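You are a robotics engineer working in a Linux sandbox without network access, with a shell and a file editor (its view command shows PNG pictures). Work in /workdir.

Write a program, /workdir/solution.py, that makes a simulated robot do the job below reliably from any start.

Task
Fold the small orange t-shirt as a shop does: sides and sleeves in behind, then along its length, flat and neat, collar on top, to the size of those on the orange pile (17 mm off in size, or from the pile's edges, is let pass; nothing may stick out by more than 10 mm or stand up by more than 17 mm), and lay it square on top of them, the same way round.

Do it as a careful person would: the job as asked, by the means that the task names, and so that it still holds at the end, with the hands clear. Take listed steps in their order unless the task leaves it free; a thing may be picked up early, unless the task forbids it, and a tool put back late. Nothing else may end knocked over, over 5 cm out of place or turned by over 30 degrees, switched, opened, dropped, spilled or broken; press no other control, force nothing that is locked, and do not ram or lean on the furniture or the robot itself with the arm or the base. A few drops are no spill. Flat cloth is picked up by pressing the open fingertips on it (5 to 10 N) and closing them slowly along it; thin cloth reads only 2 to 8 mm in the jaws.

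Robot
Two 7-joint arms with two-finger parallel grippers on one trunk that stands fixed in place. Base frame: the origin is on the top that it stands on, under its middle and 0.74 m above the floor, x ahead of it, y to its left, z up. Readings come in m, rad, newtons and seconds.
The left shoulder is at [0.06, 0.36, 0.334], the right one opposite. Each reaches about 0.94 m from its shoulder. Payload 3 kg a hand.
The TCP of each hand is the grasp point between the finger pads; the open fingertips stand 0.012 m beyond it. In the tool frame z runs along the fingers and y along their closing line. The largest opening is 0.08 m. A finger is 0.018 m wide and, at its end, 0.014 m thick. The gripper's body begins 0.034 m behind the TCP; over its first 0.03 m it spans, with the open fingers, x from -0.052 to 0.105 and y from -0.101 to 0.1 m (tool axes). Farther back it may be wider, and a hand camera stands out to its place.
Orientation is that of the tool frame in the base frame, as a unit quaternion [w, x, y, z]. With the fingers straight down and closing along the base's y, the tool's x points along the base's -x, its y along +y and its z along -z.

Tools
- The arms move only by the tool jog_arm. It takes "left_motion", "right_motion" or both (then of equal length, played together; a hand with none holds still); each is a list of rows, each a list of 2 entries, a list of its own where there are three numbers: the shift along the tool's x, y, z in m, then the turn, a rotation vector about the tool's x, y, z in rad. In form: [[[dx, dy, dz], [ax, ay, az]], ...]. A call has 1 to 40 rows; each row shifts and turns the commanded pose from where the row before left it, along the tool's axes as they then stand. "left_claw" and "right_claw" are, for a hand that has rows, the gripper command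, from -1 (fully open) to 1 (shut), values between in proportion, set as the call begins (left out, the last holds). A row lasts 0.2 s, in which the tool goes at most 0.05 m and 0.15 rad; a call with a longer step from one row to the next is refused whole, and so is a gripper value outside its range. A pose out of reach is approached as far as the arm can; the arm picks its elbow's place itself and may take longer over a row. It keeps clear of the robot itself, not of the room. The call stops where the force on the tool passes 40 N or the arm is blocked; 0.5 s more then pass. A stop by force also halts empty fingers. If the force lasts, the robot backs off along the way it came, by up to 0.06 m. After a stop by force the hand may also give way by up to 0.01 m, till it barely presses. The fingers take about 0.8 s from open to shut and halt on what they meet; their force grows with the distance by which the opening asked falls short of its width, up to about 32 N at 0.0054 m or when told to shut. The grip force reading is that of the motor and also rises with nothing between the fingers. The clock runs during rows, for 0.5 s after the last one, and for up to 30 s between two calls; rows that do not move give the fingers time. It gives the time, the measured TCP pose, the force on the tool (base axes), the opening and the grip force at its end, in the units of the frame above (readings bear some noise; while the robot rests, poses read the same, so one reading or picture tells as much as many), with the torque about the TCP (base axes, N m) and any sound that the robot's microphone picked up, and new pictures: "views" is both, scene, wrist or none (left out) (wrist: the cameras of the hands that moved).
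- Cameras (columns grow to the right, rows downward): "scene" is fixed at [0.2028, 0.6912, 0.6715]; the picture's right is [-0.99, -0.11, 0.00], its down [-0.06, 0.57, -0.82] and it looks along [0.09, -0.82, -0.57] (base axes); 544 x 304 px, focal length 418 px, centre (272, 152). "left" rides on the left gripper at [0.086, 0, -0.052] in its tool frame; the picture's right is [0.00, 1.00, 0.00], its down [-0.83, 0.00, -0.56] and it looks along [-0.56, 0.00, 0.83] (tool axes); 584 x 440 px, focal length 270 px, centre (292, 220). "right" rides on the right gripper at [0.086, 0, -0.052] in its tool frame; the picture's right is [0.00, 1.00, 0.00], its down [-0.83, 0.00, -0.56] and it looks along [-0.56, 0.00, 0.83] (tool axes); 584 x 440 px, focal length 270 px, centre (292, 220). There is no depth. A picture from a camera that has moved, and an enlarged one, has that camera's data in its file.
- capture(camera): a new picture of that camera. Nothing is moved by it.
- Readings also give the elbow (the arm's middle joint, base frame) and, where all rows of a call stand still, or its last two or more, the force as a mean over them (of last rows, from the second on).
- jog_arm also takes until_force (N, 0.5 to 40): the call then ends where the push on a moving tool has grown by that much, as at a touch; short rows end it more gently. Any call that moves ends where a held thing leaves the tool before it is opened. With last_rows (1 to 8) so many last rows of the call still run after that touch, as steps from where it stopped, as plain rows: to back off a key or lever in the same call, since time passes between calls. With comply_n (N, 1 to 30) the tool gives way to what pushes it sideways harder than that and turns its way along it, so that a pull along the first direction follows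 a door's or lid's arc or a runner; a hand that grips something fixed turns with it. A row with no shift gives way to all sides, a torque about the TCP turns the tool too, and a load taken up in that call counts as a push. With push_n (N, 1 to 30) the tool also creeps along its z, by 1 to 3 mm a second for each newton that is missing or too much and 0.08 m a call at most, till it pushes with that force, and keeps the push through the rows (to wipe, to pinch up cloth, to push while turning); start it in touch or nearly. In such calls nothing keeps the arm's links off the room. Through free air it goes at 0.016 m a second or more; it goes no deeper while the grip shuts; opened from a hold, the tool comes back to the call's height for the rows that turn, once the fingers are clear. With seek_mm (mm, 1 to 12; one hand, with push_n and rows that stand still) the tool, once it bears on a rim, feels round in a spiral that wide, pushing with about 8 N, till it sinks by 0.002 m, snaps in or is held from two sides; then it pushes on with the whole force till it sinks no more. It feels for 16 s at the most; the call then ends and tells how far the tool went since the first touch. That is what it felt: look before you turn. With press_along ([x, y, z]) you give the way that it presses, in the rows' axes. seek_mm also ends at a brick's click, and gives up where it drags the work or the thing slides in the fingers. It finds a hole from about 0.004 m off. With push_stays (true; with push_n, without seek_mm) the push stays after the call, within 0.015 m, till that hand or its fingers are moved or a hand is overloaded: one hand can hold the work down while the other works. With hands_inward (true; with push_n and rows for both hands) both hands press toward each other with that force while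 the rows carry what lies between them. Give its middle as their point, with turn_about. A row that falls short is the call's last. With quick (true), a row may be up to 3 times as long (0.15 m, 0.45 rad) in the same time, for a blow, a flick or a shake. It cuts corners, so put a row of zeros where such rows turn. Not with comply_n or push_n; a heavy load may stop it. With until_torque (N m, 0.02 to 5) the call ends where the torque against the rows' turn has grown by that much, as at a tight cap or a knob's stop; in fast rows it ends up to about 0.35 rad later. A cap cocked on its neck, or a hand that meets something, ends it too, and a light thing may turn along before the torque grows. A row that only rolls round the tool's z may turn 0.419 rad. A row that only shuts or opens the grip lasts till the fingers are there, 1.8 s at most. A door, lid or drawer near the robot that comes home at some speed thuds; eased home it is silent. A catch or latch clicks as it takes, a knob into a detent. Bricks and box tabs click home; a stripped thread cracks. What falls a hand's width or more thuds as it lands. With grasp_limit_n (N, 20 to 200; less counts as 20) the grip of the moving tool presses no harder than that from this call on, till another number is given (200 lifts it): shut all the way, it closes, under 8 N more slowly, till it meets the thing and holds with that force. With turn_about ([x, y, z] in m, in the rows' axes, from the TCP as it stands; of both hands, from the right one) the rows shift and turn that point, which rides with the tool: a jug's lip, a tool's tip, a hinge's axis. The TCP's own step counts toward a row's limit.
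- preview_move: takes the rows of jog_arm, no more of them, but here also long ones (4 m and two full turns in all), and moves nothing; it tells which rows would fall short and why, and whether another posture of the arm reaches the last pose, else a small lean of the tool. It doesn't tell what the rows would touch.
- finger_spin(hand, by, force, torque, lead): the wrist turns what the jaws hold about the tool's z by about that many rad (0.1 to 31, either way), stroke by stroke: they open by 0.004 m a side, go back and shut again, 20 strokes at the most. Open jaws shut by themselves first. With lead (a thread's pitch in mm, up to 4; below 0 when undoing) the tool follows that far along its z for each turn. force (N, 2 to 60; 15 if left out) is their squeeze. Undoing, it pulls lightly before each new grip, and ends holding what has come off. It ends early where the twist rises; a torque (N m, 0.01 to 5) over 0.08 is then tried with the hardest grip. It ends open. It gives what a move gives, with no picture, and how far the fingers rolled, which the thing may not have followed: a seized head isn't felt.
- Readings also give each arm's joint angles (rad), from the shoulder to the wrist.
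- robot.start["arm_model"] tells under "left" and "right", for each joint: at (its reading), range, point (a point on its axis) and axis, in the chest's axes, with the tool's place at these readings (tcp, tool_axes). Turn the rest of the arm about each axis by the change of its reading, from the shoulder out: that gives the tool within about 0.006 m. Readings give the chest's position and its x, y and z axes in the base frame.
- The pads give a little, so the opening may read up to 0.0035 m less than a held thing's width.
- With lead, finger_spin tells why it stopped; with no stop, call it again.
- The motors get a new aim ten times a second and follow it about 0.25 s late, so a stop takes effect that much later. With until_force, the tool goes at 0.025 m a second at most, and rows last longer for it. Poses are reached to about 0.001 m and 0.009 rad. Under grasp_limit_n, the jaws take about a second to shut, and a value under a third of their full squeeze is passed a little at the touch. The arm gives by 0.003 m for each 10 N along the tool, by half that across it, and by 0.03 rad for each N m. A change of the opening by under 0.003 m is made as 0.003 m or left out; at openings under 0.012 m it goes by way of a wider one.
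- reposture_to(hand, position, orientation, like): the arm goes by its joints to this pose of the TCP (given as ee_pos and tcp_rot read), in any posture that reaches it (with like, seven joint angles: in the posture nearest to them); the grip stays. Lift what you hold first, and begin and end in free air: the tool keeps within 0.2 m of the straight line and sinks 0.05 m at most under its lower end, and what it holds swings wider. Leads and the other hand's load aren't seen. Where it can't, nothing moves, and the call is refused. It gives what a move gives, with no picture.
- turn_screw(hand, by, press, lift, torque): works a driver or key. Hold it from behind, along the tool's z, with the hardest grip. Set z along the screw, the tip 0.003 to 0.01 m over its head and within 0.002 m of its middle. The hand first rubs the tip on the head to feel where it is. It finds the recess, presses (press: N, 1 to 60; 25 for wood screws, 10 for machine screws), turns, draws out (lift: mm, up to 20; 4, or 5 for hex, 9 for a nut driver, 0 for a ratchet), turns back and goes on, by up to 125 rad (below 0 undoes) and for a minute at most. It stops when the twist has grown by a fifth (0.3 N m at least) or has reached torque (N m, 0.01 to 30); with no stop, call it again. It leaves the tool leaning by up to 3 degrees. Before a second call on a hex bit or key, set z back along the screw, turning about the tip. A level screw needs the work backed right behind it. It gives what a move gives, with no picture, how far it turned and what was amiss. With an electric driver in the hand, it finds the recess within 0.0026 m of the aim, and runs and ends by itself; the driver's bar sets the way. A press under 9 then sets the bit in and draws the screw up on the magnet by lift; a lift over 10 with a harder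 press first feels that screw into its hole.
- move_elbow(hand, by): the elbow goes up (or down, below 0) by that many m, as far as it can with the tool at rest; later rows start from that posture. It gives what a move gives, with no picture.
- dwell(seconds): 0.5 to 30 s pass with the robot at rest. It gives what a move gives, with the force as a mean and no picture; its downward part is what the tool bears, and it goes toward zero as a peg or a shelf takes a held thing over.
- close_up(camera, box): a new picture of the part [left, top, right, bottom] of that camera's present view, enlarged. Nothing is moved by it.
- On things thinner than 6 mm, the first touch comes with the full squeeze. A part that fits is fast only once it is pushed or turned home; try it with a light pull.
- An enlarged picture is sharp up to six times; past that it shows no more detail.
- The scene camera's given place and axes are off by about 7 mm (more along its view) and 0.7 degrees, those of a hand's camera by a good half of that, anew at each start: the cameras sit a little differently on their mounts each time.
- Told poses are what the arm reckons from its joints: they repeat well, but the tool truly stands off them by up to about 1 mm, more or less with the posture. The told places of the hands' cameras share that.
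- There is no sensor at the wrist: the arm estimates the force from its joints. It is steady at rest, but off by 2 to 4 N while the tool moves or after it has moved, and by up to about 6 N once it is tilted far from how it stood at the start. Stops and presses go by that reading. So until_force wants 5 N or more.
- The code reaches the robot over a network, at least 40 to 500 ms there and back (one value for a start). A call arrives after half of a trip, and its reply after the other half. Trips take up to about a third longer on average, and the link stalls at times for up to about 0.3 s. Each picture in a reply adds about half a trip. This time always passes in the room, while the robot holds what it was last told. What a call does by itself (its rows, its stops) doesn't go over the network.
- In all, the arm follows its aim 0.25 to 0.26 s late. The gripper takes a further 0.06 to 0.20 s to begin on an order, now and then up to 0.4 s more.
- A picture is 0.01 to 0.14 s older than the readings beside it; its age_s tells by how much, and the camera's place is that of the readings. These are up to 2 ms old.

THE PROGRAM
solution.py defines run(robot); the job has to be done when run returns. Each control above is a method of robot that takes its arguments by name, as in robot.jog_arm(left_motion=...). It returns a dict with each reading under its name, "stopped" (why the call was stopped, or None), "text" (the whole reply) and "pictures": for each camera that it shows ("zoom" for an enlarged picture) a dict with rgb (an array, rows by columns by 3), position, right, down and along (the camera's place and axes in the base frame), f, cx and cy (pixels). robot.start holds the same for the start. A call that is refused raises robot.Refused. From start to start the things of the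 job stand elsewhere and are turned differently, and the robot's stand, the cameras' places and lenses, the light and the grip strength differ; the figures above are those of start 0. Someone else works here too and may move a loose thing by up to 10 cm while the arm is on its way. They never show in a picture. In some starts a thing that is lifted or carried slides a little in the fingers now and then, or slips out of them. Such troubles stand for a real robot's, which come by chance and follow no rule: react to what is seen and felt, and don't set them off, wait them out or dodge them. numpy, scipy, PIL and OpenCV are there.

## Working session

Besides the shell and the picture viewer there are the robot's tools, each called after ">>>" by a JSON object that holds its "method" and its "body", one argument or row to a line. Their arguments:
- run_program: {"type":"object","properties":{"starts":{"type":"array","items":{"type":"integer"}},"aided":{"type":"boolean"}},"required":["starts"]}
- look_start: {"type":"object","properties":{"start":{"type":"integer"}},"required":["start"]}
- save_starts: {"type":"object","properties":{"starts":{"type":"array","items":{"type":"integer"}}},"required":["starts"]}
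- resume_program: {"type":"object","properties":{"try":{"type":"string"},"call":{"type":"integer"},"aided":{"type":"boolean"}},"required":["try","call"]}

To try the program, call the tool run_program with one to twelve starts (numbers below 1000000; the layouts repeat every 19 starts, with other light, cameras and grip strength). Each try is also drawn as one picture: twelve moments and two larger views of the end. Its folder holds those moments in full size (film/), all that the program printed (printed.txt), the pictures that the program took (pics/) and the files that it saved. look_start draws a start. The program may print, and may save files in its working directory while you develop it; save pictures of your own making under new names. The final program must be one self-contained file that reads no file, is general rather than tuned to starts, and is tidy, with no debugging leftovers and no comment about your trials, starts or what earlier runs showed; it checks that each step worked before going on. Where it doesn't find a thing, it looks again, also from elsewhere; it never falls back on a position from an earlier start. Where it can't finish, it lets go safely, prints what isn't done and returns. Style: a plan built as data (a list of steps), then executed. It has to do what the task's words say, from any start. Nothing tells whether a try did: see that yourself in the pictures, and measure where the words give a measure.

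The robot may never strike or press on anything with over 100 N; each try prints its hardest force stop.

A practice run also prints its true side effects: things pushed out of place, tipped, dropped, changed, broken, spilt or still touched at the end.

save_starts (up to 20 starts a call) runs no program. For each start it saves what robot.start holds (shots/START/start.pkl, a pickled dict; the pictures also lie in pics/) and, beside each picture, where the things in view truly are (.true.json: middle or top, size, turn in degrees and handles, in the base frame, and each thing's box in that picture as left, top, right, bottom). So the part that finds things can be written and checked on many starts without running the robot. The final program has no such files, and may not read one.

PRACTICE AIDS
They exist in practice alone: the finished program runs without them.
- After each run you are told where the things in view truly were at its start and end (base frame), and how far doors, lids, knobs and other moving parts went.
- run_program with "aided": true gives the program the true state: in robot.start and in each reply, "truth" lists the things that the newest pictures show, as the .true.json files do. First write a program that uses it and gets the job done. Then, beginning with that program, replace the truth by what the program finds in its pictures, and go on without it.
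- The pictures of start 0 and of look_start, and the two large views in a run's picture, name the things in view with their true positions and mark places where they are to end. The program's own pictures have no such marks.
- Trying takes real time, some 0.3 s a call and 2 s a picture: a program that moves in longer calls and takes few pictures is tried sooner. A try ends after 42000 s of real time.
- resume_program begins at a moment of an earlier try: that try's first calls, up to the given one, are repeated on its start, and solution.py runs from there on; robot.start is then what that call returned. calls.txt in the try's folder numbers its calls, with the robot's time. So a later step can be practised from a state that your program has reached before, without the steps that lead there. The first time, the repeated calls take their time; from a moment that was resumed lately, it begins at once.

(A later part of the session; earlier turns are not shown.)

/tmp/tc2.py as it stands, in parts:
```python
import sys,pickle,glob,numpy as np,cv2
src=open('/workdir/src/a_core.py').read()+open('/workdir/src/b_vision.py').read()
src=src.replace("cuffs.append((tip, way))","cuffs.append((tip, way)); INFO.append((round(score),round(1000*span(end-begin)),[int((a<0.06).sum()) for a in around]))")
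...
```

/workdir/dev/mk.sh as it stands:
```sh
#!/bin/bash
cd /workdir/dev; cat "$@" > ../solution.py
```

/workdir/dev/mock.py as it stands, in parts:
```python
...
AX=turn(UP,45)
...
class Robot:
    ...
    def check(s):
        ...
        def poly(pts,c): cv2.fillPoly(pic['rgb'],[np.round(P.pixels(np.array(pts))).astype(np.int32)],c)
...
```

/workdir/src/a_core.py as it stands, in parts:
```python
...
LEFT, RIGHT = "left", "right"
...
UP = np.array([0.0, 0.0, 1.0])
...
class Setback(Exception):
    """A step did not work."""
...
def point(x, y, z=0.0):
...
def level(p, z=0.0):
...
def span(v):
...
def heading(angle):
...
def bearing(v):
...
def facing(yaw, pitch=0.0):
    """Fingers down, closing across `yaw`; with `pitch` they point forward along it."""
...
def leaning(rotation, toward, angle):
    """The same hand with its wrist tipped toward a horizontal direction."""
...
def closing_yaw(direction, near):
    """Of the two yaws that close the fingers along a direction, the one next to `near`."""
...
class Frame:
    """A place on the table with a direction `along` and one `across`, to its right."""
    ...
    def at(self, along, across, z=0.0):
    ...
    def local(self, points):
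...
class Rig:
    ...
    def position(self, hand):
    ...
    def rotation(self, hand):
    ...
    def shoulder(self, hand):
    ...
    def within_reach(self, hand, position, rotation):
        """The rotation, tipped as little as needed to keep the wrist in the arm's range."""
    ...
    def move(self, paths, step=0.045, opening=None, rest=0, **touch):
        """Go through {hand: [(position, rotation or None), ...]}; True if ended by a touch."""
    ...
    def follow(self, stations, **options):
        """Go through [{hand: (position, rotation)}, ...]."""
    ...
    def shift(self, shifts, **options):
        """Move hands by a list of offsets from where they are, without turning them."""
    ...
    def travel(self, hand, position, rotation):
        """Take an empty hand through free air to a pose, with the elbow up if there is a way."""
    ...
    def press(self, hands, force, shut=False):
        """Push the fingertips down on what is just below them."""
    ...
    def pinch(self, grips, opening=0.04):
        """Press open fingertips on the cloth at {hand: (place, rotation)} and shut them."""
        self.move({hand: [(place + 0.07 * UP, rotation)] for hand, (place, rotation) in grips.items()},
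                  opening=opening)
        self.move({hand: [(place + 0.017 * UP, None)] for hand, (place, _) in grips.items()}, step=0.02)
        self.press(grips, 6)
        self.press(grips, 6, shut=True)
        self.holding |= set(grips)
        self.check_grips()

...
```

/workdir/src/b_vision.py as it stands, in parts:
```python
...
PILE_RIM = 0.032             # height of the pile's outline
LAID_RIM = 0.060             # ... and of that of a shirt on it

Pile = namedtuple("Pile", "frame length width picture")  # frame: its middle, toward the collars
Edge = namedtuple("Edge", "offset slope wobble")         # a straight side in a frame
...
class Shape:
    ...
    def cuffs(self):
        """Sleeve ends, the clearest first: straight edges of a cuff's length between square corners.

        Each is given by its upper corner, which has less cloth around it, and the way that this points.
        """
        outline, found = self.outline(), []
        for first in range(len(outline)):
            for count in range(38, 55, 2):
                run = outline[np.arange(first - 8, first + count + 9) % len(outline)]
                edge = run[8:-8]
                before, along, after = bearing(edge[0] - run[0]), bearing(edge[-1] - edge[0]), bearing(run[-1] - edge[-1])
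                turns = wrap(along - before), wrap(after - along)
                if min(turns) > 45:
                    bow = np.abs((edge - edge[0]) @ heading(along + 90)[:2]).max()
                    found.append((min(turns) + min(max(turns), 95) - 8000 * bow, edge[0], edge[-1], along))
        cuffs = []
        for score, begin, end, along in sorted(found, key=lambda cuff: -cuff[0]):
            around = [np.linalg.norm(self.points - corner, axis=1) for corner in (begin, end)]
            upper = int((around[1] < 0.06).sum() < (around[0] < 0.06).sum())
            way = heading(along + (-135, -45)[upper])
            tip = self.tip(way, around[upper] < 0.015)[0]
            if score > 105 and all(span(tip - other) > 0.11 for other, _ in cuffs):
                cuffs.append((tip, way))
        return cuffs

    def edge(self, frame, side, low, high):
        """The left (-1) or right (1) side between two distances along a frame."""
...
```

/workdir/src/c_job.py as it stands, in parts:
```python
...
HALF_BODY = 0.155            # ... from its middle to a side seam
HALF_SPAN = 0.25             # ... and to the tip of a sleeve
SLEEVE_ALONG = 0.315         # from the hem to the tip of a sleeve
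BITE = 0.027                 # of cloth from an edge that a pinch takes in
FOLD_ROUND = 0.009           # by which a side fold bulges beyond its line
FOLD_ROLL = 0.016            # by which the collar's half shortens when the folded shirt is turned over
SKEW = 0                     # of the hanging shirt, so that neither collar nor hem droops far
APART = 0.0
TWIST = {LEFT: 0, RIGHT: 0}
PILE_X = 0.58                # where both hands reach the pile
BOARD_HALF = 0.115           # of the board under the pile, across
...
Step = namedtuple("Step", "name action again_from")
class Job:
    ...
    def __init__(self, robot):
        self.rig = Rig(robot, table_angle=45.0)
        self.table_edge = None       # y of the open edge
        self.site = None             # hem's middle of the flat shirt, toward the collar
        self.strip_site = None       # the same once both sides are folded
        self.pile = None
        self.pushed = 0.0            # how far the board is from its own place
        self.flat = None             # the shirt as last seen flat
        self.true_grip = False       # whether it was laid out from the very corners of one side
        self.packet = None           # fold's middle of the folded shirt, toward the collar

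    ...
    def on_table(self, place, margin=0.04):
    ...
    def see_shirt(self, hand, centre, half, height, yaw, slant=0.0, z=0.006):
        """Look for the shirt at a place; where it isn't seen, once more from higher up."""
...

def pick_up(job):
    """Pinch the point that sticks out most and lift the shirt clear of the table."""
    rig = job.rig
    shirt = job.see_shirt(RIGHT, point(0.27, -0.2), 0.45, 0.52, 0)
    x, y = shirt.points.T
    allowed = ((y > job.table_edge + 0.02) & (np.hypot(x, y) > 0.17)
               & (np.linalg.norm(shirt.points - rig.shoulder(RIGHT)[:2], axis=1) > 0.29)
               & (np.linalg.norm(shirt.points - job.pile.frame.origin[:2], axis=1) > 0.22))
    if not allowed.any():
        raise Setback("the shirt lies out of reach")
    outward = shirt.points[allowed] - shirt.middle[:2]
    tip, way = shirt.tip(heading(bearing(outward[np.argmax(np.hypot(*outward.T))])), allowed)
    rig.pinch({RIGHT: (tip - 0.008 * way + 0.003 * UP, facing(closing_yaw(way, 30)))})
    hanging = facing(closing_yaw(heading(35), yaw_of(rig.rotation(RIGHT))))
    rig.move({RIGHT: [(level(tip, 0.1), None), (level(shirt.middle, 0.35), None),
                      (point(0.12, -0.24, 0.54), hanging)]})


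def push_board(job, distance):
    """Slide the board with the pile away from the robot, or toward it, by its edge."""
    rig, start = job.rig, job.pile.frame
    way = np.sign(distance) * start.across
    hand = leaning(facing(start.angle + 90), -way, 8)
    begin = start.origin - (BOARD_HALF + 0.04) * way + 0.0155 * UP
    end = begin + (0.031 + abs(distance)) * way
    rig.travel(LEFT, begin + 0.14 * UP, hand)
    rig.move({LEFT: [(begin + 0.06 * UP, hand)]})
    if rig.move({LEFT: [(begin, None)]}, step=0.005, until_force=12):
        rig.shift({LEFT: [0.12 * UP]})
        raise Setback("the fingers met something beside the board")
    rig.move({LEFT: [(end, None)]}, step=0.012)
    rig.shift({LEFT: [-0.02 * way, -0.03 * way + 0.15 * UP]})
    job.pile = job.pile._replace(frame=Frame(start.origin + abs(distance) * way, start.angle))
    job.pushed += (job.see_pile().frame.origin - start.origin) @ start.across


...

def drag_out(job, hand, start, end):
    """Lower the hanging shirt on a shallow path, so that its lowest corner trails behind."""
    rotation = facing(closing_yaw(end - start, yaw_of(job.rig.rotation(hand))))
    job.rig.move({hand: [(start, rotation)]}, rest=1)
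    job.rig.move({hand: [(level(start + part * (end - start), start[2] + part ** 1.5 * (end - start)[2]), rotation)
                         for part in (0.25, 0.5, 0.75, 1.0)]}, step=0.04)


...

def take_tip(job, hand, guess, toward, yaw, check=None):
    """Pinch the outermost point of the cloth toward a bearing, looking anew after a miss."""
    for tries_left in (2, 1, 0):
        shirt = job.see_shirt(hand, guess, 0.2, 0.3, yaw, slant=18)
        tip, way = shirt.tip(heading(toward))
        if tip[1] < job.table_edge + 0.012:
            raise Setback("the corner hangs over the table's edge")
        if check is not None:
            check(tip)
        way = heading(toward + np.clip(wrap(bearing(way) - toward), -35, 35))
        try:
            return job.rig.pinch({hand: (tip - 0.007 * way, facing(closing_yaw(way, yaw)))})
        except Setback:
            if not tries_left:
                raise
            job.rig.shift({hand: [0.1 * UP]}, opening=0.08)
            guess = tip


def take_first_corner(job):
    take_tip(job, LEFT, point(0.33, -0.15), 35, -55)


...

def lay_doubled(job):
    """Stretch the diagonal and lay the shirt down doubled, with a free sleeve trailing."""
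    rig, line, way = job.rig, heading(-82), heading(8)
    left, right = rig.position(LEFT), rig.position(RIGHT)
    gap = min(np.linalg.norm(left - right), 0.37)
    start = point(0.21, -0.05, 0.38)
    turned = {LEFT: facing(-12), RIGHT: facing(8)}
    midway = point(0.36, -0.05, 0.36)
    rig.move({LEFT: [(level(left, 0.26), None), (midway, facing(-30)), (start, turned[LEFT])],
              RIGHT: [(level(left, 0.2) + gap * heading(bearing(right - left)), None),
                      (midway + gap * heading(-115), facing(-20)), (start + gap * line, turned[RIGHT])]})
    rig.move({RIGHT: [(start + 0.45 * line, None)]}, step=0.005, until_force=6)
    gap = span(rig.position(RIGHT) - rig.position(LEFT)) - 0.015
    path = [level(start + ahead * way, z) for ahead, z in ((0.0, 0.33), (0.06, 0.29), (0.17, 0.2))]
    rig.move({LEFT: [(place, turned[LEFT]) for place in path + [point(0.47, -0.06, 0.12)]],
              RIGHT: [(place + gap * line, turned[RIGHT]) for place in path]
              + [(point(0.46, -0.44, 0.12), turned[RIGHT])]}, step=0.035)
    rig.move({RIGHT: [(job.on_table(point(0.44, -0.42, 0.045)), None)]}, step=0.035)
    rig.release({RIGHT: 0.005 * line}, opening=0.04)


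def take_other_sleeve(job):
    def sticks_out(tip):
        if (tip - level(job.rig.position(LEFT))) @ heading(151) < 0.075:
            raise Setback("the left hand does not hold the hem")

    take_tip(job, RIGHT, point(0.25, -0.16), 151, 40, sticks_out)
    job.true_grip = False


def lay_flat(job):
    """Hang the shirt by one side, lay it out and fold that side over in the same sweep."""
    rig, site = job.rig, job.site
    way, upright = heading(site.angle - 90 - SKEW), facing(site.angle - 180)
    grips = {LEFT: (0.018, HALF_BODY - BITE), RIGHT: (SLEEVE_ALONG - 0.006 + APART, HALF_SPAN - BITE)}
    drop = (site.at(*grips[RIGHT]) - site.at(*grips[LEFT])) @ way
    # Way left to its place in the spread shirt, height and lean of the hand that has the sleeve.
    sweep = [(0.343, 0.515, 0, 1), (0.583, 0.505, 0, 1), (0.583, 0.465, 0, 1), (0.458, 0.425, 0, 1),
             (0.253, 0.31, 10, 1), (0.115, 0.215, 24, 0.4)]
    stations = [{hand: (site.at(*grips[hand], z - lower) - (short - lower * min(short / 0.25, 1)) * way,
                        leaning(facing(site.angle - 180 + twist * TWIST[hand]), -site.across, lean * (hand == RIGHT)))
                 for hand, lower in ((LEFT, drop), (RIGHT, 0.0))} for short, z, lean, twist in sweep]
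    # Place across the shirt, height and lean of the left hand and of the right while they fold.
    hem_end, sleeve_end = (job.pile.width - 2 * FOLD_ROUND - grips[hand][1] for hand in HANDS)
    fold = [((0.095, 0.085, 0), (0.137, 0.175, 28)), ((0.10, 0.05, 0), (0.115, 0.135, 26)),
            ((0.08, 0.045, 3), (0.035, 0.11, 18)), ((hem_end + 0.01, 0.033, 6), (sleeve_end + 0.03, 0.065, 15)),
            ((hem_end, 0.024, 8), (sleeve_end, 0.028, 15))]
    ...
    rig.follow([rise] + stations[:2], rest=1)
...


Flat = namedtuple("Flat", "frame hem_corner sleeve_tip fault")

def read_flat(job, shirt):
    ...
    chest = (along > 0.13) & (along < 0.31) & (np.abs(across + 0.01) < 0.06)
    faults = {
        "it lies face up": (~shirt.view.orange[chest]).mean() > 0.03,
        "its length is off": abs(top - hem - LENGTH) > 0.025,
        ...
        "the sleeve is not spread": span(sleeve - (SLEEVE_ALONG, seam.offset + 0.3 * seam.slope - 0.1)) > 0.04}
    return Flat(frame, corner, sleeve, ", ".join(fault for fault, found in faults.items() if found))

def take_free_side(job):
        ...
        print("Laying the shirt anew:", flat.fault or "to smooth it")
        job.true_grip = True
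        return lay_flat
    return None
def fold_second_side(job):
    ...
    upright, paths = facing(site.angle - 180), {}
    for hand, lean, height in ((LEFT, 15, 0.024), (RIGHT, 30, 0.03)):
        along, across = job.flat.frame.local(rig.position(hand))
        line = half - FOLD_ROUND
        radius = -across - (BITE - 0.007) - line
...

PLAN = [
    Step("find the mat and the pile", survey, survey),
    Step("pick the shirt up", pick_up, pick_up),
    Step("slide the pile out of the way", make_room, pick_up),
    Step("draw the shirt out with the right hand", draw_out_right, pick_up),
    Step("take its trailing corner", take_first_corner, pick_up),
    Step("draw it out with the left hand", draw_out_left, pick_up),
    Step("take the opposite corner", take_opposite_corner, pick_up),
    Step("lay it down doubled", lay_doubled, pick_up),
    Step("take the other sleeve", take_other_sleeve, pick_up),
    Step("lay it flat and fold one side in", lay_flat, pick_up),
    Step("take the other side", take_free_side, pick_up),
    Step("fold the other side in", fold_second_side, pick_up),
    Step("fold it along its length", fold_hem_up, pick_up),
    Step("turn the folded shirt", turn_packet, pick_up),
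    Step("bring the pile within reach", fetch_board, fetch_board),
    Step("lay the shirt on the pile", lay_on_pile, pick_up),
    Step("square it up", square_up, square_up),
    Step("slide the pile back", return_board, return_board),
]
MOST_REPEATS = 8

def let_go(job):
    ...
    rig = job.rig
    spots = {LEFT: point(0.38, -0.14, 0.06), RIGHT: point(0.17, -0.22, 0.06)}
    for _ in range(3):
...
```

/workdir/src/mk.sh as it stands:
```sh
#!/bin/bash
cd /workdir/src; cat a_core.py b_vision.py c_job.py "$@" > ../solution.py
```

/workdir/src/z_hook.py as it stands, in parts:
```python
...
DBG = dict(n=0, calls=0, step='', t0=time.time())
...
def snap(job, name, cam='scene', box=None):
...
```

```bash
cd /workdir; python3 - <<'E'
s=open('src/b_vision.py').read()
s=s.replace('''                    found.append((min(turns) + min(max(turns), 95) - 8000 * bow, edge[0], edge[-1], along))''',
'''                    misfit = 8000 * bow + 1000 * max(abs(span(edge[-1] - edge[0]) - CUFF) - 0.006, 0)
                    found.append((min(turns) + min(max(turns), 95) - misfit, edge[0], edge[-1], along))''')
s=s.replace('range(38, 55, 2)','range(42, 55, 2)').replace('score > 105','score > 100')
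s=s.replace('''LAID_RIM = 0.060             # ... and of that of a shirt on it
''','''LAID_RIM = 0.060             # ... and of that of a shirt on it
CUFF = 0.094                 # length of a sleeve's end
''')
open('src/b_vision.py','w').write(s)

s=open('src/c_job.py').read()
a=s.index('def pick_up(job):'); b=s.index('def push_board(')
s=s[:a]+'''def find_heap(job):
    return job.see_shirt(RIGHT, point(0.24, -0.2), 0.45, 0.52, 0)


def bring_into_reach(job):
    """If the shirt lies at the robot's foot, press on it and slide it out onto the mat."""
    rig, goal = job.rig, point(0.215, -0.16)
    middle = find_heap(job).middle
    if middle[0] < goal[0] - 0.03:
        lead = 0.03 * heading(bearing(goal - middle))
        rig.travel(RIGHT, level(middle + lead, 0.16), facing(bearing(lead)))
        rig.move({RIGHT: [(level(middle + lead, 0.07), None)]}, step=0.02)
        rig.press([RIGHT], 4)
        rig.move({RIGHT: [(level(goal + lead, rig.position(RIGHT)[2]), None)]}, step=0.015, push_n=4)
        rig.shift({RIGHT: [0.12 * UP]})


def can_pinch(job, points):
    """Which of these places the right hand gets to, clear of the edge, the robot and the pile."""
    def beyond(place, distance):
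        return np.linalg.norm(points[..., :2] - place[:2], axis=-1) > distance

    return ((points[..., 1] > job.table_edge + 0.012) & beyond(point(0, 0), 0.17)
            & beyond(job.rig.shoulder(RIGHT), 0.295) & beyond(job.pile.frame.origin, 0.19))


def pick_up(job):
    """Lift the shirt by the tip of a sleeve; if none shows, by the end that was last drawn out."""
    rig = job.rig
    shirt = find_heap(job)
    size = np.abs(shirt.points - shirt.middle[:2]).max()
    shirt = job.see_shirt(RIGHT, shirt.middle, 1.2 * size + 0.07, min(0.2 + 1.2 * size, 0.52), 0, z=0.003)
    allowed = can_pinch(job, shirt.points)
    if not allowed.any():
        raise Setback("the shirt lies out of reach")
    tips = [cuff for cuff in shirt.cuffs() if can_pinch(job, cuff[0])] + [shirt.tip(heading(20), allowed)]
    tip, way = tips[0]
    rig.pinch({RIGHT: (tip - 0.007 * way, facing(closing_yaw(way, 0)))}, opening=0.032)
    rig.move({RIGHT: [(level(tip, 0.1), None), (level(shirt.middle, 0.35), None),
                      (point(0.12, -0.24, 0.54), facing(-50))]})


'''+s[b:]
a=s.index('def drag_out(job, hand'); b=s.index('def take_tip(')
s=s[:a]+'''def draw_out(job):
    """Lower the hanging shirt on a shallow path, so that its lowest corner trails behind."""
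    start, end = point(0.45, -0.07, 0.53), job.on_table(point(0.1, -0.35, 0.19))
    job.rig.move({RIGHT: [(start, facing(-50))]}, rest=2)
    job.rig.move({RIGHT: [(level(start + part * (end - start), start[2] + part ** 1.5 * (end - start)[2]), facing(-50))
                          for part in (0.25, 0.5, 0.75, 1.0)]}, step=0.04)


'''+s[b:]
s=s.replace('def take_tip(job, hand, guess, toward, yaw, check=None):','def take_tip(job, hand, guess, toward, yaw, check):').replace('''        if check is not None:
            check(tip)
''','''        check(tip)
''')
a=s.index('def take_first_corner('); b=s.index('def lay_doubled(')
s=s[:a]+'''def take_hem_corner(job):
    def far_enough(tip):
        if span(tip - job.rig.position(RIGHT)) < 0.25:
            raise Setback("the right hand does not hold a corner")

    take_tip(job, LEFT, point(0.35, -0.16), 36, -55, far_enough)


'''+s[b:]
a=s.index('    left, right = rig.position(LEFT), rig.position(RIGHT)\n    gap = min('); b=s.index('    rig.move({RIGHT: [(start + 0.45 * line')
s=s[:a]+'''    gap = min(np.linalg.norm(rig.position(LEFT) - rig.position(RIGHT)), 0.37)
    start, turned = point(0.21, -0.05, 0.38), {LEFT: facing(-12), RIGHT: facing(8)}
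    rig.follow([{LEFT: (place, facing(yaw)), RIGHT: (place + gap * heading(toward), facing(yaw + 15))}
                for place, yaw, toward in ((point(0.42, -0.08, 0.24), -50, -140), (point(0.36, -0.05, 0.36), -30, -115),
                                           (start, -10, -82))])
'''+s[b:]
s=s.replace('''SKEW = 0                     # of the hanging shirt, so that neither collar nor hem droops far
APART = 0.0
TWIST = {LEFT: 0, RIGHT: 0}
''','')
a=s.index('    way, upright = heading(site.angle - 90 - SKEW)'); b=s.index('    # Place across the shirt, height')
s=s[:a]+'''    upright = facing(site.angle - 180)
    grips = {LEFT: (HEM_GRIP, HALF_BODY - BITE), RIGHT: (SLEEVE_GRIP, HALF_SPAN - BITE)}
    drop = HALF_SPAN - HALF_BODY
    # Turning the sleeve keeps the collar from curling under.
    twists = {LEFT: 0, RIGHT: 0 if job.face_up else 55}
    # Way left to its place in the spread shirt, height, lean and part of the turn of the hand that has the sleeve.
    sweep = [(0.343, 0.515, 0, 1), (0.583, 0.505, 0, 1), (0.583, 0.465, 0, 1), (0.458, 0.425, 0, 1),
             (0.253, 0.31, 10, 1), (0.115, 0.215, 24, 0.4)]
    stations = [{hand: (site.at(grips[hand][0], grips[hand][1] - short + lower * min(short / 0.25, 1), z - lower),
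                        leaning(facing(site.angle - 180 + part * twists[hand]), -site.across, lean * (hand == RIGHT)))
                 for hand, lower in ((LEFT, drop), (RIGHT, 0.0))} for short, z, lean, part in sweep]
'''+s[b:]
s=s.replace('''BITE = 0.027 ''','''HEM_GRIP, SLEEVE_GRIP = 0.018, 0.315  # from the hem to the hands that hold one side
BITE = 0.027 ''')
s=s.replace('''        self.true_grip = False       # whether''','''        self.face_up = False         # how it lay then
        self.true_grip = False       # whether''')
s=s.replace('''    job.true_grip = False

''','''    job.true_grip = job.face_up = False

''')
s=s.replace('Flat = namedtuple("Flat", "frame hem_corner sleeve_tip fault")','Flat = namedtuple("Flat", "frame hem_corner sleeve_tip face_up fault")')
s=s.replace('''    faults = {
        "it lies face up": (~shirt.view.orange[chest]).mean() > 0.03,''','''    face_up = bool((~shirt.view.orange[chest]).mean() > 0.03)
    faults = {
        "it lies face up": face_up,''')
s=s.replace('return Flat(frame, corner, sleeve, ", "','return Flat(frame, corner, sleeve, face_up, ", "')
s=s.replace('        job.true_grip = True\n','        job.true_grip, job.face_up = True, flat.face_up\n')
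s=s.replace('''    for hand, lean, height in ((LEFT, 15, 0.024), (RIGHT, 30, 0.03)):
        along, across = job.flat.frame.local(rig.position(hand))
''','''    for hand, along, lean, height in ((LEFT, HEM_GRIP, 15, 0.024), (RIGHT, SLEEVE_GRIP, 30, 0.03)):
        across = job.flat.frame.local(rig.position(hand))[1]
''')
a=s.index('PLAN = ['); b=s.index('MOST_REPEATS')
s=s[:a]+'''PLAN = [
    Step("find the mat and the pile", survey, survey),
    Step("bring the shirt within reach", bring_into_reach, bring_into_reach),
    Step("pick it up by a sleeve", pick_up, bring_into_reach),
    Step("slide the pile out of the way", make_room, pick_up),
    Step("draw the shirt out", draw_out, pick_up),
    Step("take the corner of its hem", take_hem_corner, pick_up),
    Step("lay it down doubled", lay_doubled, pick_up),
    Step("take the other sleeve", take_other_sleeve, pick_up),
    Step("lay it flat and fold one side in", lay_flat, pick_up),
    Step("take the other side", take_free_side, pick_up),
    Step("fold the other side in", fold_second_side, pick_up),
    Step("fold it along its length", fold_hem_up, pick_up),
    Step("turn the folded shirt", turn_packet, pick_up),
    Step("bring the pile within reach", fetch_board, fetch_board),
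    Step("lay the shirt on the pile", lay_on_pile, pick_up),
    Step("square it up", square_up, square_up),
    Step("slide the pile back", return_board, return_board),
]
'''+s[b:]
s=s.replace('spots = {LEFT: point(0.38, -0.14, 0.06), RIGHT: point(0.17, -0.22, 0.06)}','spots = {LEFT: point(0.42, -0.1, 0.05), RIGHT: point(0.13, -0.26, 0.05)}')
open('src/c_job.py','w').write(s)

s=open('src/a_core.py').read()
s=s.replace('''        self.move({hand: [(place + 0.07 * UP, rotation)] for hand, (place, rotation) in grips.items()},
                  opening=opening)
''','''        for hand, (place, rotation) in grips.items():
            if self.within_reach(hand, place, rotation)[:, 2] @ rotation[:, 2] < np.cos(np.radians(13)):
                raise Setback(f"the {hand} hand can't stand on the cloth there")
        self.move({hand: [(place + 0.07 * UP, rotation)] for hand, (place, rotation) in grips.items()},
                  opening=opening)
''')
open('src/a_core.py','w').write(s)
E
python3 /tmp/tc2.py runs/022_*/0[12]_*.pkl runs/022_start{3,5}/03_*.pkl runs/022_start15/{08,09,13}*.pkl runs/022_start3/06*.pkl; cat dev/mock.py
```

```text
022_start0/01_survey.pkl [(16, (129, 92, [1015, 1212]))]
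022_start0/02_pick_up.pkl [(11, (130, 90, [969, 1182]))]
022_start15/01_survey.pkl [(8, (131, 90, [950, 1209])), (119, (112, 97, [1042, 557]))]
022_start15/02_pick_up.pkl [(8, (128, 90, [920, 1221])), (118, (105, 104, [925, 631]))]
022_start18/01_survey.pkl [(7, (121, 87, [1024, 1191]))]
022_start18/02_pick_up.pkl [(11, (121, 86, [1034, 1206]))]
022_start2/01_survey.pkl [(8, (127, 90, [970, 1226])), (122, (110, 99, [1038, 554]))]
022_start2/02_pick_up.pkl [(8, (132, 90, [933, 1201])), (114, (110, 105, [904, 652]))]
022_start3/01_survey.pkl [(11, (136, 87, [944, 1158]))]
022_start3/02_pick_up.pkl [(9, (141, 90, [921, 1164]))]
022_start5/01_survey.pkl [(9, (139, 88, [918, 1177]))]
022_start5/02_pick_up.pkl [(5, (136, 89, [920, 1207]))]
022_start3/03_pick_up.pkl [(7, (128, 90, [1020, 1184]))]
022_start5/03_pick_up.pkl [(5, (128, 88, [1001, 1235]))]
022_start15/08_pick_up.pkl [(9, (113, 91, [869, 1239]))]
022_start15/09_take_first_corner.pkl [(14, (108, 89, [1059, 655]))]
022_start15/13_pick_up.pkl []
022_start3/06_take_first_corner.pkl [(10, (108, 78, [999, 897]))]
import sys,os,pickle,numpy as np,cv2
from scipy.spatial.transform import Rotation as Rot
G={}; exec(open('/workdir/solution.py').read(),G); globals().update({k:G[k] for k in 'Arm point heading turn UP Frame level HANDS'.split()})
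sys.path.insert(0,'/workdir/dev'); from tab import TAB
os.makedirs('/tmp/mock',exist_ok=True); os.chdir('/tmp/mock')
AX=turn(UP,45)
MAT={0:(-0.044,-0.311),1:(-0.005,-0.305),2:(0.099,-0.416),3:(0.106,-0.464),5:(0.109,-0.455),7:(0.055,-0.302),9:(0.058,-0.404),15:(0.107,-0.306),17:(0,-0.417),18:(-0.092,-0.36),11:(0.115,-0.356)}
def segd(a,b,c,d):
    u=np.linspace(0,1,12)[:,None]; return np.linalg.norm((a+u*(b-a))[:,None]-(c+u*(d-c))[None],axis=-1).min()
class Robot:
    class Refused(Exception): pass
    def __init__(s,k):
        s.start=pickle.load(open(f'/workdir/shots/{k}/start.pkl','rb')); s.k=k; s.t=0
        s.arm={h:Arm(s.start['arm_model'][h],np.array(s.start['chest position'])) for h in HANDS}
        s.q={h:np.array(s.start[h+'_joint angles']) for h in HANDS}; s.w={h:0.08 for h in HANDS}; s.pile=Frame(AX.T@level(TAB[k][1]),TAB[k][2]+45); s.worst={}
    def reply(s,stopped=None):
        r=dict(stopped=stopped,text='',time_s=s.t)
        for h in HANDS:
            p,R,_,_=s.arm[h].forward(s.q[h]); r.update({h+'_ee_pos':p,h+'_tcp_rot':np.roll(Rot.from_matrix(R).as_quat(),1),h+'_grip_width':s.w[h],h+'_wrist_force':[0,0,0]})
        return r
    def check(s):
        L={}; m={}
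        for h in HANDS:
            p,R,P,_=s.arm[h].forward(s.q[h]); L[h]=[P[0],P[3],P[4],P[6],p-0.05*R[:,2]]
            m[h[0]+'lim']=np.minimum(s.q[h]-s.arm[h].low,s.arm[h].high-s.q[h]).min()
            m[h[0]+'pole']=min(segd(a,b,point(0,0,0),point(0,0,0.9)) for a,b in zip(L[h],L[h][1:]))-0.1
        m['arms']=min(segd(a,b,c,d) for a,b in zip(L['left'],L['left'][1:]) for c,d in zip(L['right'],L['right'][1:]))-0.14
        for k,v in m.items():
            if v<0.02:
                key=(G['DBG']['step'],k)
                if v<s.worst.get(key,(9,))[0]:
                    h='left' if k[0]=='l' else 'right'; s.worst[key]=(round(float(v),3),G['DBG']['calls'],(AX.T@s.arm[h].forward(s.q[h])[0]).round(2).tolist(),s.q[h].round(2).tolist())
    def jog_arm(s,**a):
        hs=[h for h in HANDS if h+'_motion' in a]; cmd={h:s.arm[h].forward(s.q[h])[:2] for h in hs}; p0=AX.T@s.arm['left'].forward(s.q['left'])[0]
        assert len({len(a[h+'_motion']) for h in hs})==1 and len(a[hs[0]+'_motion'])<=40
        for i in range(len(a[hs[0]+'_motion'])):
            for h in hs:
                d,r=a[h+'_motion'][i]; assert np.linalg.norm(d)<=0.05 and np.linalg.norm(r)<=0.15
                p,R=cmd[h]; p=p+R@d; R=R@Rot.from_rotvec(r).as_matrix(); cmd[h]=p,R
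                for j in range(4):
                    p1,R1,P,A=s.arm[h].forward(s.q[h]); J=np.vstack([np.cross(A,p1-P).T,A.T]); e=np.r_[p-p1,Rot.from_matrix(R@R1.T).as_rotvec()]
                    s.q[h]=s.q[h]+J.T@np.linalg.solve(J@J.T+1e-5*np.eye(6),e)
            s.check(); s.t+=0.2
        for h in hs:
            if h+'_claw' in a: assert -1<=a[h+'_claw']<=1; s.w[h]=max(0.003,0.04*(1-a[h+'_claw']))
        p1=AX.T@s.arm['left'].forward(s.q['left'])[0]
        if G['DBG']['step'] in('make_room','return_board','fetch_board') and p0[2]<0.02 and p1[2]<0.02 and np.linalg.norm(p1-p0)>0.03:
            d=level(p1-p0); s.pile=Frame(s.pile.origin+d*(1-0.031/np.linalg.norm(d)),s.pile.angle)
        s.t+=0.7; return s.reply()
    def reposture_to(s,hand,position,orientation,like=None):
        if like is None: print('  no IK',G['DBG']['step'],hand,AX.T@position); raise s.Refused('x')
        q0=s.q[hand]
        for u in np.linspace(0,1,8): s.q[hand]=q0+u*(np.array(like)-q0); s.check()
        s.t+=4; return s.reply()
    def capture(s,camera): return s.close_up('left',[0,0,584,440])
    def close_up(s,camera,box):
        p,R,_,_=s.arm[camera].forward(s.q[camera]); z=584/(box[2]-box[0])
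        pic=dict(position=p+R@[0.086,0,-0.052],right=R@[0,1,0],down=R@[-0.8265,0,-0.563],along=R@[-0.563,0,0.8265],f=270*z,cx=(292-box[0])*z,cy=(220-box[1])*z,rgb=np.full((int((box[3]-box[1])*z),584,3),150,np.uint8))
        P=G['Picture'](pic,AX)
        def poly(pts,c): cv2.fillPoly(pic['rgb'],[np.round(P.pixels(np.array(pts))).astype(np.int32)],c)
        def rect(F,a0,a1,l0,l1,z,c): poly([F.at(a0,l0,z),F.at(a0,l1,z),F.at(a1,l1,z),F.at(a1,l0,z)],c)
        mx,my=MAT[s.k]; F=Frame(point(mx,my),0); O=(215,100,45)
        rect(F,0,0.6,0.042,0.2,0,(150,120,95)); rect(F,0,0.444,-0.354,0,0,(45,60,110))
        rect(s.pile,-0.14,0.14,-0.115,0.115,0.006,(50,50,50)); rect(s.pile,-0.112,0.112,-0.093,0.093,0.032,O); rect(s.pile,-0.064,0.014,-0.05,0.05,0.046,(240,240,240))
        st=G['DBG']['step']; job=G.get('JOB')
        if st=='pick_up': F=Frame(AX.T@level(TAB[s.k][0]),200); poly([F.at(*x) for x in((0.13,0),(0,0.1),(-0.09,0),(0,-0.1))],O)
        if st=='take_first_corner': F=Frame(point(0.37,-0.12),215); poly([F.at(*x) for x in((0,0),(0.15,0.06),(0.35,0),(0.15,-0.06))],O)
        if st=='take_opposite_corner': F=Frame(point(0.19,-0.26),35); poly([F.at(*x) for x in((0,0),(0.15,0.06),(0.3,0),(0.15,-0.06))],O)
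        if st=='take_other_sleeve': poly([point(0.24,-0.15),point(0.45,-0.06),point(0.45,-0.35),point(0.3,-0.33)],O)
        if st=='take_free_side': poly([job.site.at(*x) for x in((0,0.093),(0,-0.15),(0.24,-0.15),(0.225,-0.21),(0.315,-0.25),(0.38,-0.15),(0.425,-0.05),(0.425,0.05),(0.40,0.093))],O)
        if st=='fold_hem_up': rect(job.strip_site,0,0.425,-0.092,0.092,0.01,O)
        if st in('lay_on_pile','turn_packet'): rect(job.packet,0,0.24,-0.092,0.092,0.018,O)
        if st=='square_up' and not getattr(s,'nudged',0): s.nudged=1; rect(Frame(s.pile.at(0.015,0.015),s.pile.angle+6),-0.112,0.112,-0.093,0.093,0.06,O)
        s.t+=0.5; return {**s.reply(),'pictures':{'zoom':pic}}
_i=G['Job'].__init__
def init(self,r): _i(self,r); G['JOB']=self
G['Job'].__init__=init
for k in map(int,sys.argv[1:]):
    if os.path.exists('log.txt'): os.remove('log.txt')
    r=Robot(k); G['run'](r); print(k,'t=%.0f'%r.t); [print('   ',*x) for x in r.worst.items()]; sys.stdout.flush(); os.system('grep PRINT log.txt | grep -v folded')
```

```bash
cd /workdir; python3 - <<'E'
s=open('dev/mock.py').read()
s=s.replace("""if st=='pick_up': F=Frame(AX.T@level(TAB[s.k][0]),200); poly([F.at(*x) for x in((0.13,0),(0,0.1),(-0.09,0),(0,-0.1))],O)""",
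"""if st in('pick_up','bring_into_reach'):
            c=AX.T@level(TAB[s.k][0])
            if st=='pick_up' and c[0]<0.185: c=point(0.215,-0.16)
            F=Frame(c,-140); poly([F.at(*x) for x in((0.115,0.045),(0.08,0.045),(0,0.1),(-0.09,0),(0,-0.1),(0.095,-0.047),(0.115,-0.047))],O)""")
s=s.replace("if st=='take_first_corner': F=Frame(point(0.37,-0.12),215)","if st=='take_hem_corner': F=Frame(point(0.38,-0.13),215)")
open('dev/mock.py','w').write(s)
E
src/mk.sh z_hook.py; timeout 550 python3 dev/mock.py 0 18 2 3 15 2>&1 | cut -c1-200
```

```text
0 t=387
    ('lay_flat', 'rpole') (-0.02, 67, [0.19, 0.05, 0.17], [1.42, 0.14, 0.09, 2.42, 1.01, 0.34, -0.04])
    ('fold_hem_up', 'arms') (0.012, 89, [0.44, -0.3, 0.07], [0.67, 0.7, 0.04, 1.75, 0.51, 0.8, -2.04])
    ('turn_packet', 'arms') (0.01, 103, [0.09, -0.24, 0.04], [0.97, 0.18, -0.0, 2.93, 0.01, 0.08, 0.17])
    ('lay_on_pile', 'rlim') (-1.061, 130, [0.49, -0.02, 0.09], [3.92, -1.0, -2.57, 1.36, -0.96, 0.91, 0.72])
PRINT Laying the shirt anew: to smooth it
18 t=391
    ('lay_flat', 'rpole') (-0.001, 226, [0.19, 0.02, 0.17], [1.37, 0.1, 0.1, 2.48, 1.03, 0.36, -0.1])
    ('fold_hem_up', 'arms') (0.012, 248, [0.42, -0.35, 0.07], [0.59, 0.66, 0.04, 1.82, 0.51, 0.8, -2.12])
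    ('turn_packet', 'arms') (0.0, 262, [0.07, -0.29, 0.04], [0.81, 0.14, -0.0, 2.93, 0.0, 0.28, 0.02])
    ('turn_packet', 'llim') (0.011, 265, [0.25, -0.13, 0.14], [-0.08, 0.37, 1.22, 2.47, 2.38, -0.56, -2.16])
    ('fetch_board', 'llim') (0.011, 267, [0.25, -0.13, 0.14], [-0.08, 0.37, 1.22, 2.47, 2.38, -0.56, -2.16])
    ('lay_on_pile', 'rlim') (-0.968, 289, [0.49, -0.07, 0.09], [3.83, -0.95, -2.56, 1.46, -0.98, 0.86, 0.69])
PRINT Laying the shirt anew: to smooth it
2 t=354
    ('lay_flat', 'rpole') (-0.001, 370, [0.19, 0.02, 0.17], [1.37, 0.1, 0.1, 2.48, 1.03, 0.36, -0.1])
    ('fold_hem_up', 'arms') (0.012, 392, [0.42, -0.35, 0.07], [0.59, 0.66, 0.04, 1.82, 0.51, 0.8, -2.12])
    ('turn_packet', 'arms') (0.004, 407, [0.07, -0.29, 0.04], [0.81, 0.14, -0.0, 2.95, 0.0, 0.2, 0.02])
    ('turn_packet', 'llim') (0.014, 410, [0.25, -0.13, 0.14], [-0.07, 0.36, 1.22, 2.47, 2.39, -0.56, -2.17])
    ('fetch_board', 'llim') (0.014, 411, [0.25, -0.13, 0.14], [-0.07, 0.36, 1.22, 2.47, 2.39, -0.56, -2.17])
    ('lay_on_pile', 'rlim') (-1.113, 433, [0.54, -0.05, 0.09], [3.98, -1.17, -2.54, 1.02, -0.98, 1.1, 1.17])
PRINT Laying the shirt anew: to smooth it
3 t=351
    ('lay_flat', 'rpole') (-0.001, 524, [0.19, 0.02, 0.17], [1.37, 0.1, 0.1, 2.48, 1.03, 0.36, -0.1])
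    ('fold_hem_up', 'arms') (0.012, 546, [0.42, -0.35, 0.07], [0.59, 0.66, 0.04, 1.82, 0.51, 0.8, -2.12])
    ('turn_packet', 'arms') (0.004, 561, [0.07, -0.29, 0.04], [0.81, 0.14, -0.0, 2.96, 0.0, 0.2, 0.02])
    ('turn_packet', 'llim') (0.012, 563, [0.25, -0.13, 0.14], [-0.08, 0.37, 1.22, 2.47, 2.38, -0.56, -2.17])
    ('fetch_board', 'llim') (0.012, 565, [0.25, -0.13, 0.14], [-0.08, 0.37, 1.22, 2.47, 2.38, -0.56, -2.17])
    ('lay_on_pile', 'rlim') (-0.892, 587, [0.52, -0.17, 0.09], [3.75, -0.95, -2.61, 1.41, -0.91, 0.92, 0.86])
PRINT Laying the shirt anew: to smooth it
15 t=351
    ('lay_flat', 'rpole') (-0.022, 658, [0.19, 0.06, 0.17], [1.43, 0.14, 0.09, 2.42, 1.0, 0.34, -0.03])
    ('fold_hem_up', 'arms') (0.012, 680, [0.44, -0.3, 0.07], [0.68, 0.7, 0.04, 1.74, 0.52, 0.8, -2.03])
    ('turn_packet', 'arms') (0.011, 696, [0.1, -0.24, 0.04], [0.94, 0.2, 0.0, 2.92, -0.06, 0.03, 0.08])
    ('lay_on_pile', 'rlim') (-0.933, 721, [0.48, -0.09, 0.09], [3.79, -0.89, -2.59, 1.57, -0.96, 0.74, 0.54])
PRINT Laying the shirt anew: to smooth it
```

```bash
cd /workdir; cat > src/t_batch.py <<'E'

REAL_LIMIT = 3000
_let_go = let_go
def let_go(job):
    if DBG['step'] in ('fold_second_side', 'fold_hem_up', 'turn_packet', 'fetch_board', 'lay_on_pile', 'square_up', 'return_board'):
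        snap(job, 'fail'); raise StopIteration
    _let_go(job)
E
src/mk.sh z_hook.py t_batch.py
```

```text
(no output)
```

>>> {"method": "run_program", "body": {
  "starts": [0,2,3,5,15,18],
  "aided": true
}}

```text
start 0: the program ran to its end; ended at 366 s after 202 calls; force stops 0; side effects: kt board was pushed out of place; picture: runs/031_start0/film.png
truly, at the start (base frame, m): small orange t-shirt middle [0.178, 0.033, 0.022], its own corners (two of the hem, then the upper outer ends) [[0.227, 0.007, 0.003], [0.171, 0.033, 0.002], [0.208, 0.097, 0.001], [0.114, -0.072, 0.002]], the middle of its top edge [0.122, 0.048, 0.002], 22% lying open; folded orange t-shirt middle [0.448, 0.304, 0.037], turned 57.0 degrees; folded orange t-shirt middle [0.432, 0.303, 0.016], turned 54.0 degrees; shirt board middle [0.441, 0.303, 0.003], turned 55.0 degrees
truly, at the end (base frame, m): small orange t-shirt middle [0.284, 0.1, 0.007], its own corners (two of the hem, then the upper outer ends) [[0.508, 0.122, 0.002], [0.388, 0.29, 0.013], [0.212, 0.004, 0.015], [0.354, -0.098, 0.01]], the middle of its top edge [0.123, 0.015, 0.002], 69% lying open; folded orange t-shirt middle [0.526, 0.432, 0.037], turned 59.0 degrees; folded orange t-shirt middle [0.51, 0.43, 0.016], turned 57.0 degrees; shirt board middle [0.519, 0.431, 0.003], turned 58.0 degrees

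start 2: the program ran to its end; ended at 294 s after 133 calls; force stops 1, the hardest at 46 N; side effects: none; picture: runs/031_start2/film.png
truly, at the start (base frame, m): small orange t-shirt middle [0.333, 0.108, 0.022], its own corners (two of the hem, then the upper outer ends) [[0.388, 0.105, 0.003], [0.326, 0.104, 0.002], [0.332, 0.178, 0.001], [0.319, -0.015, 0.001]], the middle of its top edge [0.276, 0.097, 0.002], 22% lying open; folded orange t-shirt middle [0.67, 0.362, 0.037], turned 23.0 degrees; folded orange t-shirt middle [0.661, 0.365, 0.016], turned 20.0 degrees; shirt board middle [0.664, 0.365, 0.003], turned 22.0 degrees
truly, at the end (base frame, m): small orange t-shirt middle [0.353, 0.039, 0.007], its own corners (two of the hem, then the upper outer ends) [[0.547, 0.17, 0.006], [0.535, 0.059, 0.014], [0.328, -0.179, 0.001], [0.245, -0.004, 0.012]], the middle of its top edge [0.158, -0.001, 0.002], 71% lying open

start 3: the program ran to its end; ended at 444 s after 185 calls; force stops 0; side effects: kt board was pushed out of place; picture: runs/031_start3/film.png
truly, at the start (base frame, m): small orange t-shirt middle [0.41, 0.063, 0.022], its own corners (two of the hem, then the upper outer ends) [[0.465, 0.068, 0.003], [0.404, 0.059, 0.002], [0.401, 0.133, 0.001], [0.411, -0.06, 0.002]], the middle of its top edge [0.355, 0.046, 0.002], 21% lying open; folded orange t-shirt middle [0.593, 0.224, 0.037], turned 37.0 degrees; folded orange t-shirt middle [0.588, 0.234, 0.016], turned 35.0 degrees; shirt board middle [0.586, 0.225, 0.003], turned 36.0 degrees
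truly, at the end (base frame, m): small orange t-shirt middle [0.306, 0.066, 0.009], its own corners (two of the hem, then the upper outer ends) [[0.432, 0.264, 0.005], [0.533, 0.099, 0.002], [0.333, -0.106, 0.007], [0.226, -0.008, 0.007]], the middle of its top edge [0.169, -0.024, 0.002], 65% lying open; folded orange t-shirt middle [0.651, 0.269, 0.037], turned 39.0 degrees; folded orange t-shirt middle [0.646, 0.278, 0.016], turned 36.0 degrees; shirt board middle [0.645, 0.271, 0.003], turned 38.0 degrees

start 5: the program ran to its end; ended at 366 s after 182 calls; force stops 0; side effects: none; picture: runs/031_start5/film.png
truly, at the start (base frame, m): small orange t-shirt middle [0.418, 0.038, 0.022], its own corners (two of the hem, then the upper outer ends) [[0.462, 0.005, 0.003], [0.411, 0.039, 0.002], [0.456, 0.097, 0.001], [0.337, -0.055, 0.002]], the middle of its top edge [0.365, 0.062, 0.002], 22% lying open; folded orange t-shirt middle [0.731, 0.302, 0.037], turned 65.0 degrees; folded orange t-shirt middle [0.719, 0.302, 0.016], turned 63.0 degrees; shirt board middle [0.725, 0.3, 0.003], turned 64.0 degrees
truly, at the end (base frame, m): small orange t-shirt middle [0.487, 0.138, 0.017], its own corners (two of the hem, then the upper outer ends) [[0.398, 0.087, 0.005], [0.637, 0.025, 0.002], [0.6, 0.055, 0.001], [0.355, 0.233, 0.036]], the middle of its top edge [0.403, 0.152, 0.002], 31% lying open

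start 15: the program ran to its end; ended at 436 s after 212 calls; force stops 0; side effects: kt board was pushed out of place; picture: runs/031_start15/film.png
truly, at the start (base frame, m): small orange t-shirt middle [0.289, 0.151, 0.022], its own corners (two of the hem, then the upper outer ends) [[0.342, 0.134, 0.003], [0.282, 0.149, 0.002], [0.307, 0.219, 0.001], [0.244, 0.036, 0.002]], the middle of its top edge [0.232, 0.156, 0.002], 22% lying open; folded orange t-shirt middle [0.561, 0.423, 0.037], turned 66.0 degrees; folded orange t-shirt middle [0.549, 0.423, 0.016], turned 63.0 degrees; shirt board middle [0.554, 0.421, 0.003], turned 65.0 degrees
truly, at the end (base frame, m): small orange t-shirt middle [0.538, 0.259, 0.049], its own corners (two of the hem, then the upper outer ends) [[0.559, 0.079, 0.006], [0.462, 0.203, 0.026], [0.469, 0.32, 0.049], [0.536, 0.182, 0.04]], the middle of its top edge [0.47, 0.298, 0.069], 33% lying open; folded orange t-shirt middle [0.513, 0.312, 0.037], turned 68.0 degrees; folded orange t-shirt middle [0.503, 0.312, 0.016], turned 65.0 degrees; shirt board middle [0.507, 0.31, 0.003], turned 67.0 degrees

start 18: the program ran to its end; ended at 360 s after 176 calls; force stops 0; side effects: kt board was pushed out of place; kt tee is still touched; picture: runs/031_start18/film.png
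truly, at the start (base frame, m): small orange t-shirt middle [0.213, -0.051, 0.022], its own corners (two of the hem, then the upper outer ends) [[0.262, -0.078, 0.003], [0.206, -0.051, 0.002], [0.243, 0.012, 0.001], [0.147, -0.155, 0.002]], the middle of its top edge [0.157, -0.035, 0.002], 22% lying open; folded orange t-shirt middle [0.422, 0.192, 0.037], turned 57.0 degrees; shirt board middle [0.415, 0.191, 0.003], turned 56.0 degrees
truly, at the end (base frame, m): small orange t-shirt middle [0.335, -0.015, 0.041], its own corners (two of the hem, then the upper outer ends) [[0.321, 0.077, 0.025], [0.405, 0.112, 0.002], [0.301, 0.135, 0.001], [0.31, -0.177, 0.173]], the middle of its top edge [0.276, -0.043, 0.014], 30% lying open; folded orange t-shirt middle [0.544, 0.384, 0.037], turned 59.0 degrees; shirt board middle [0.537, 0.382, 0.003], turned 58.0 degrees
```

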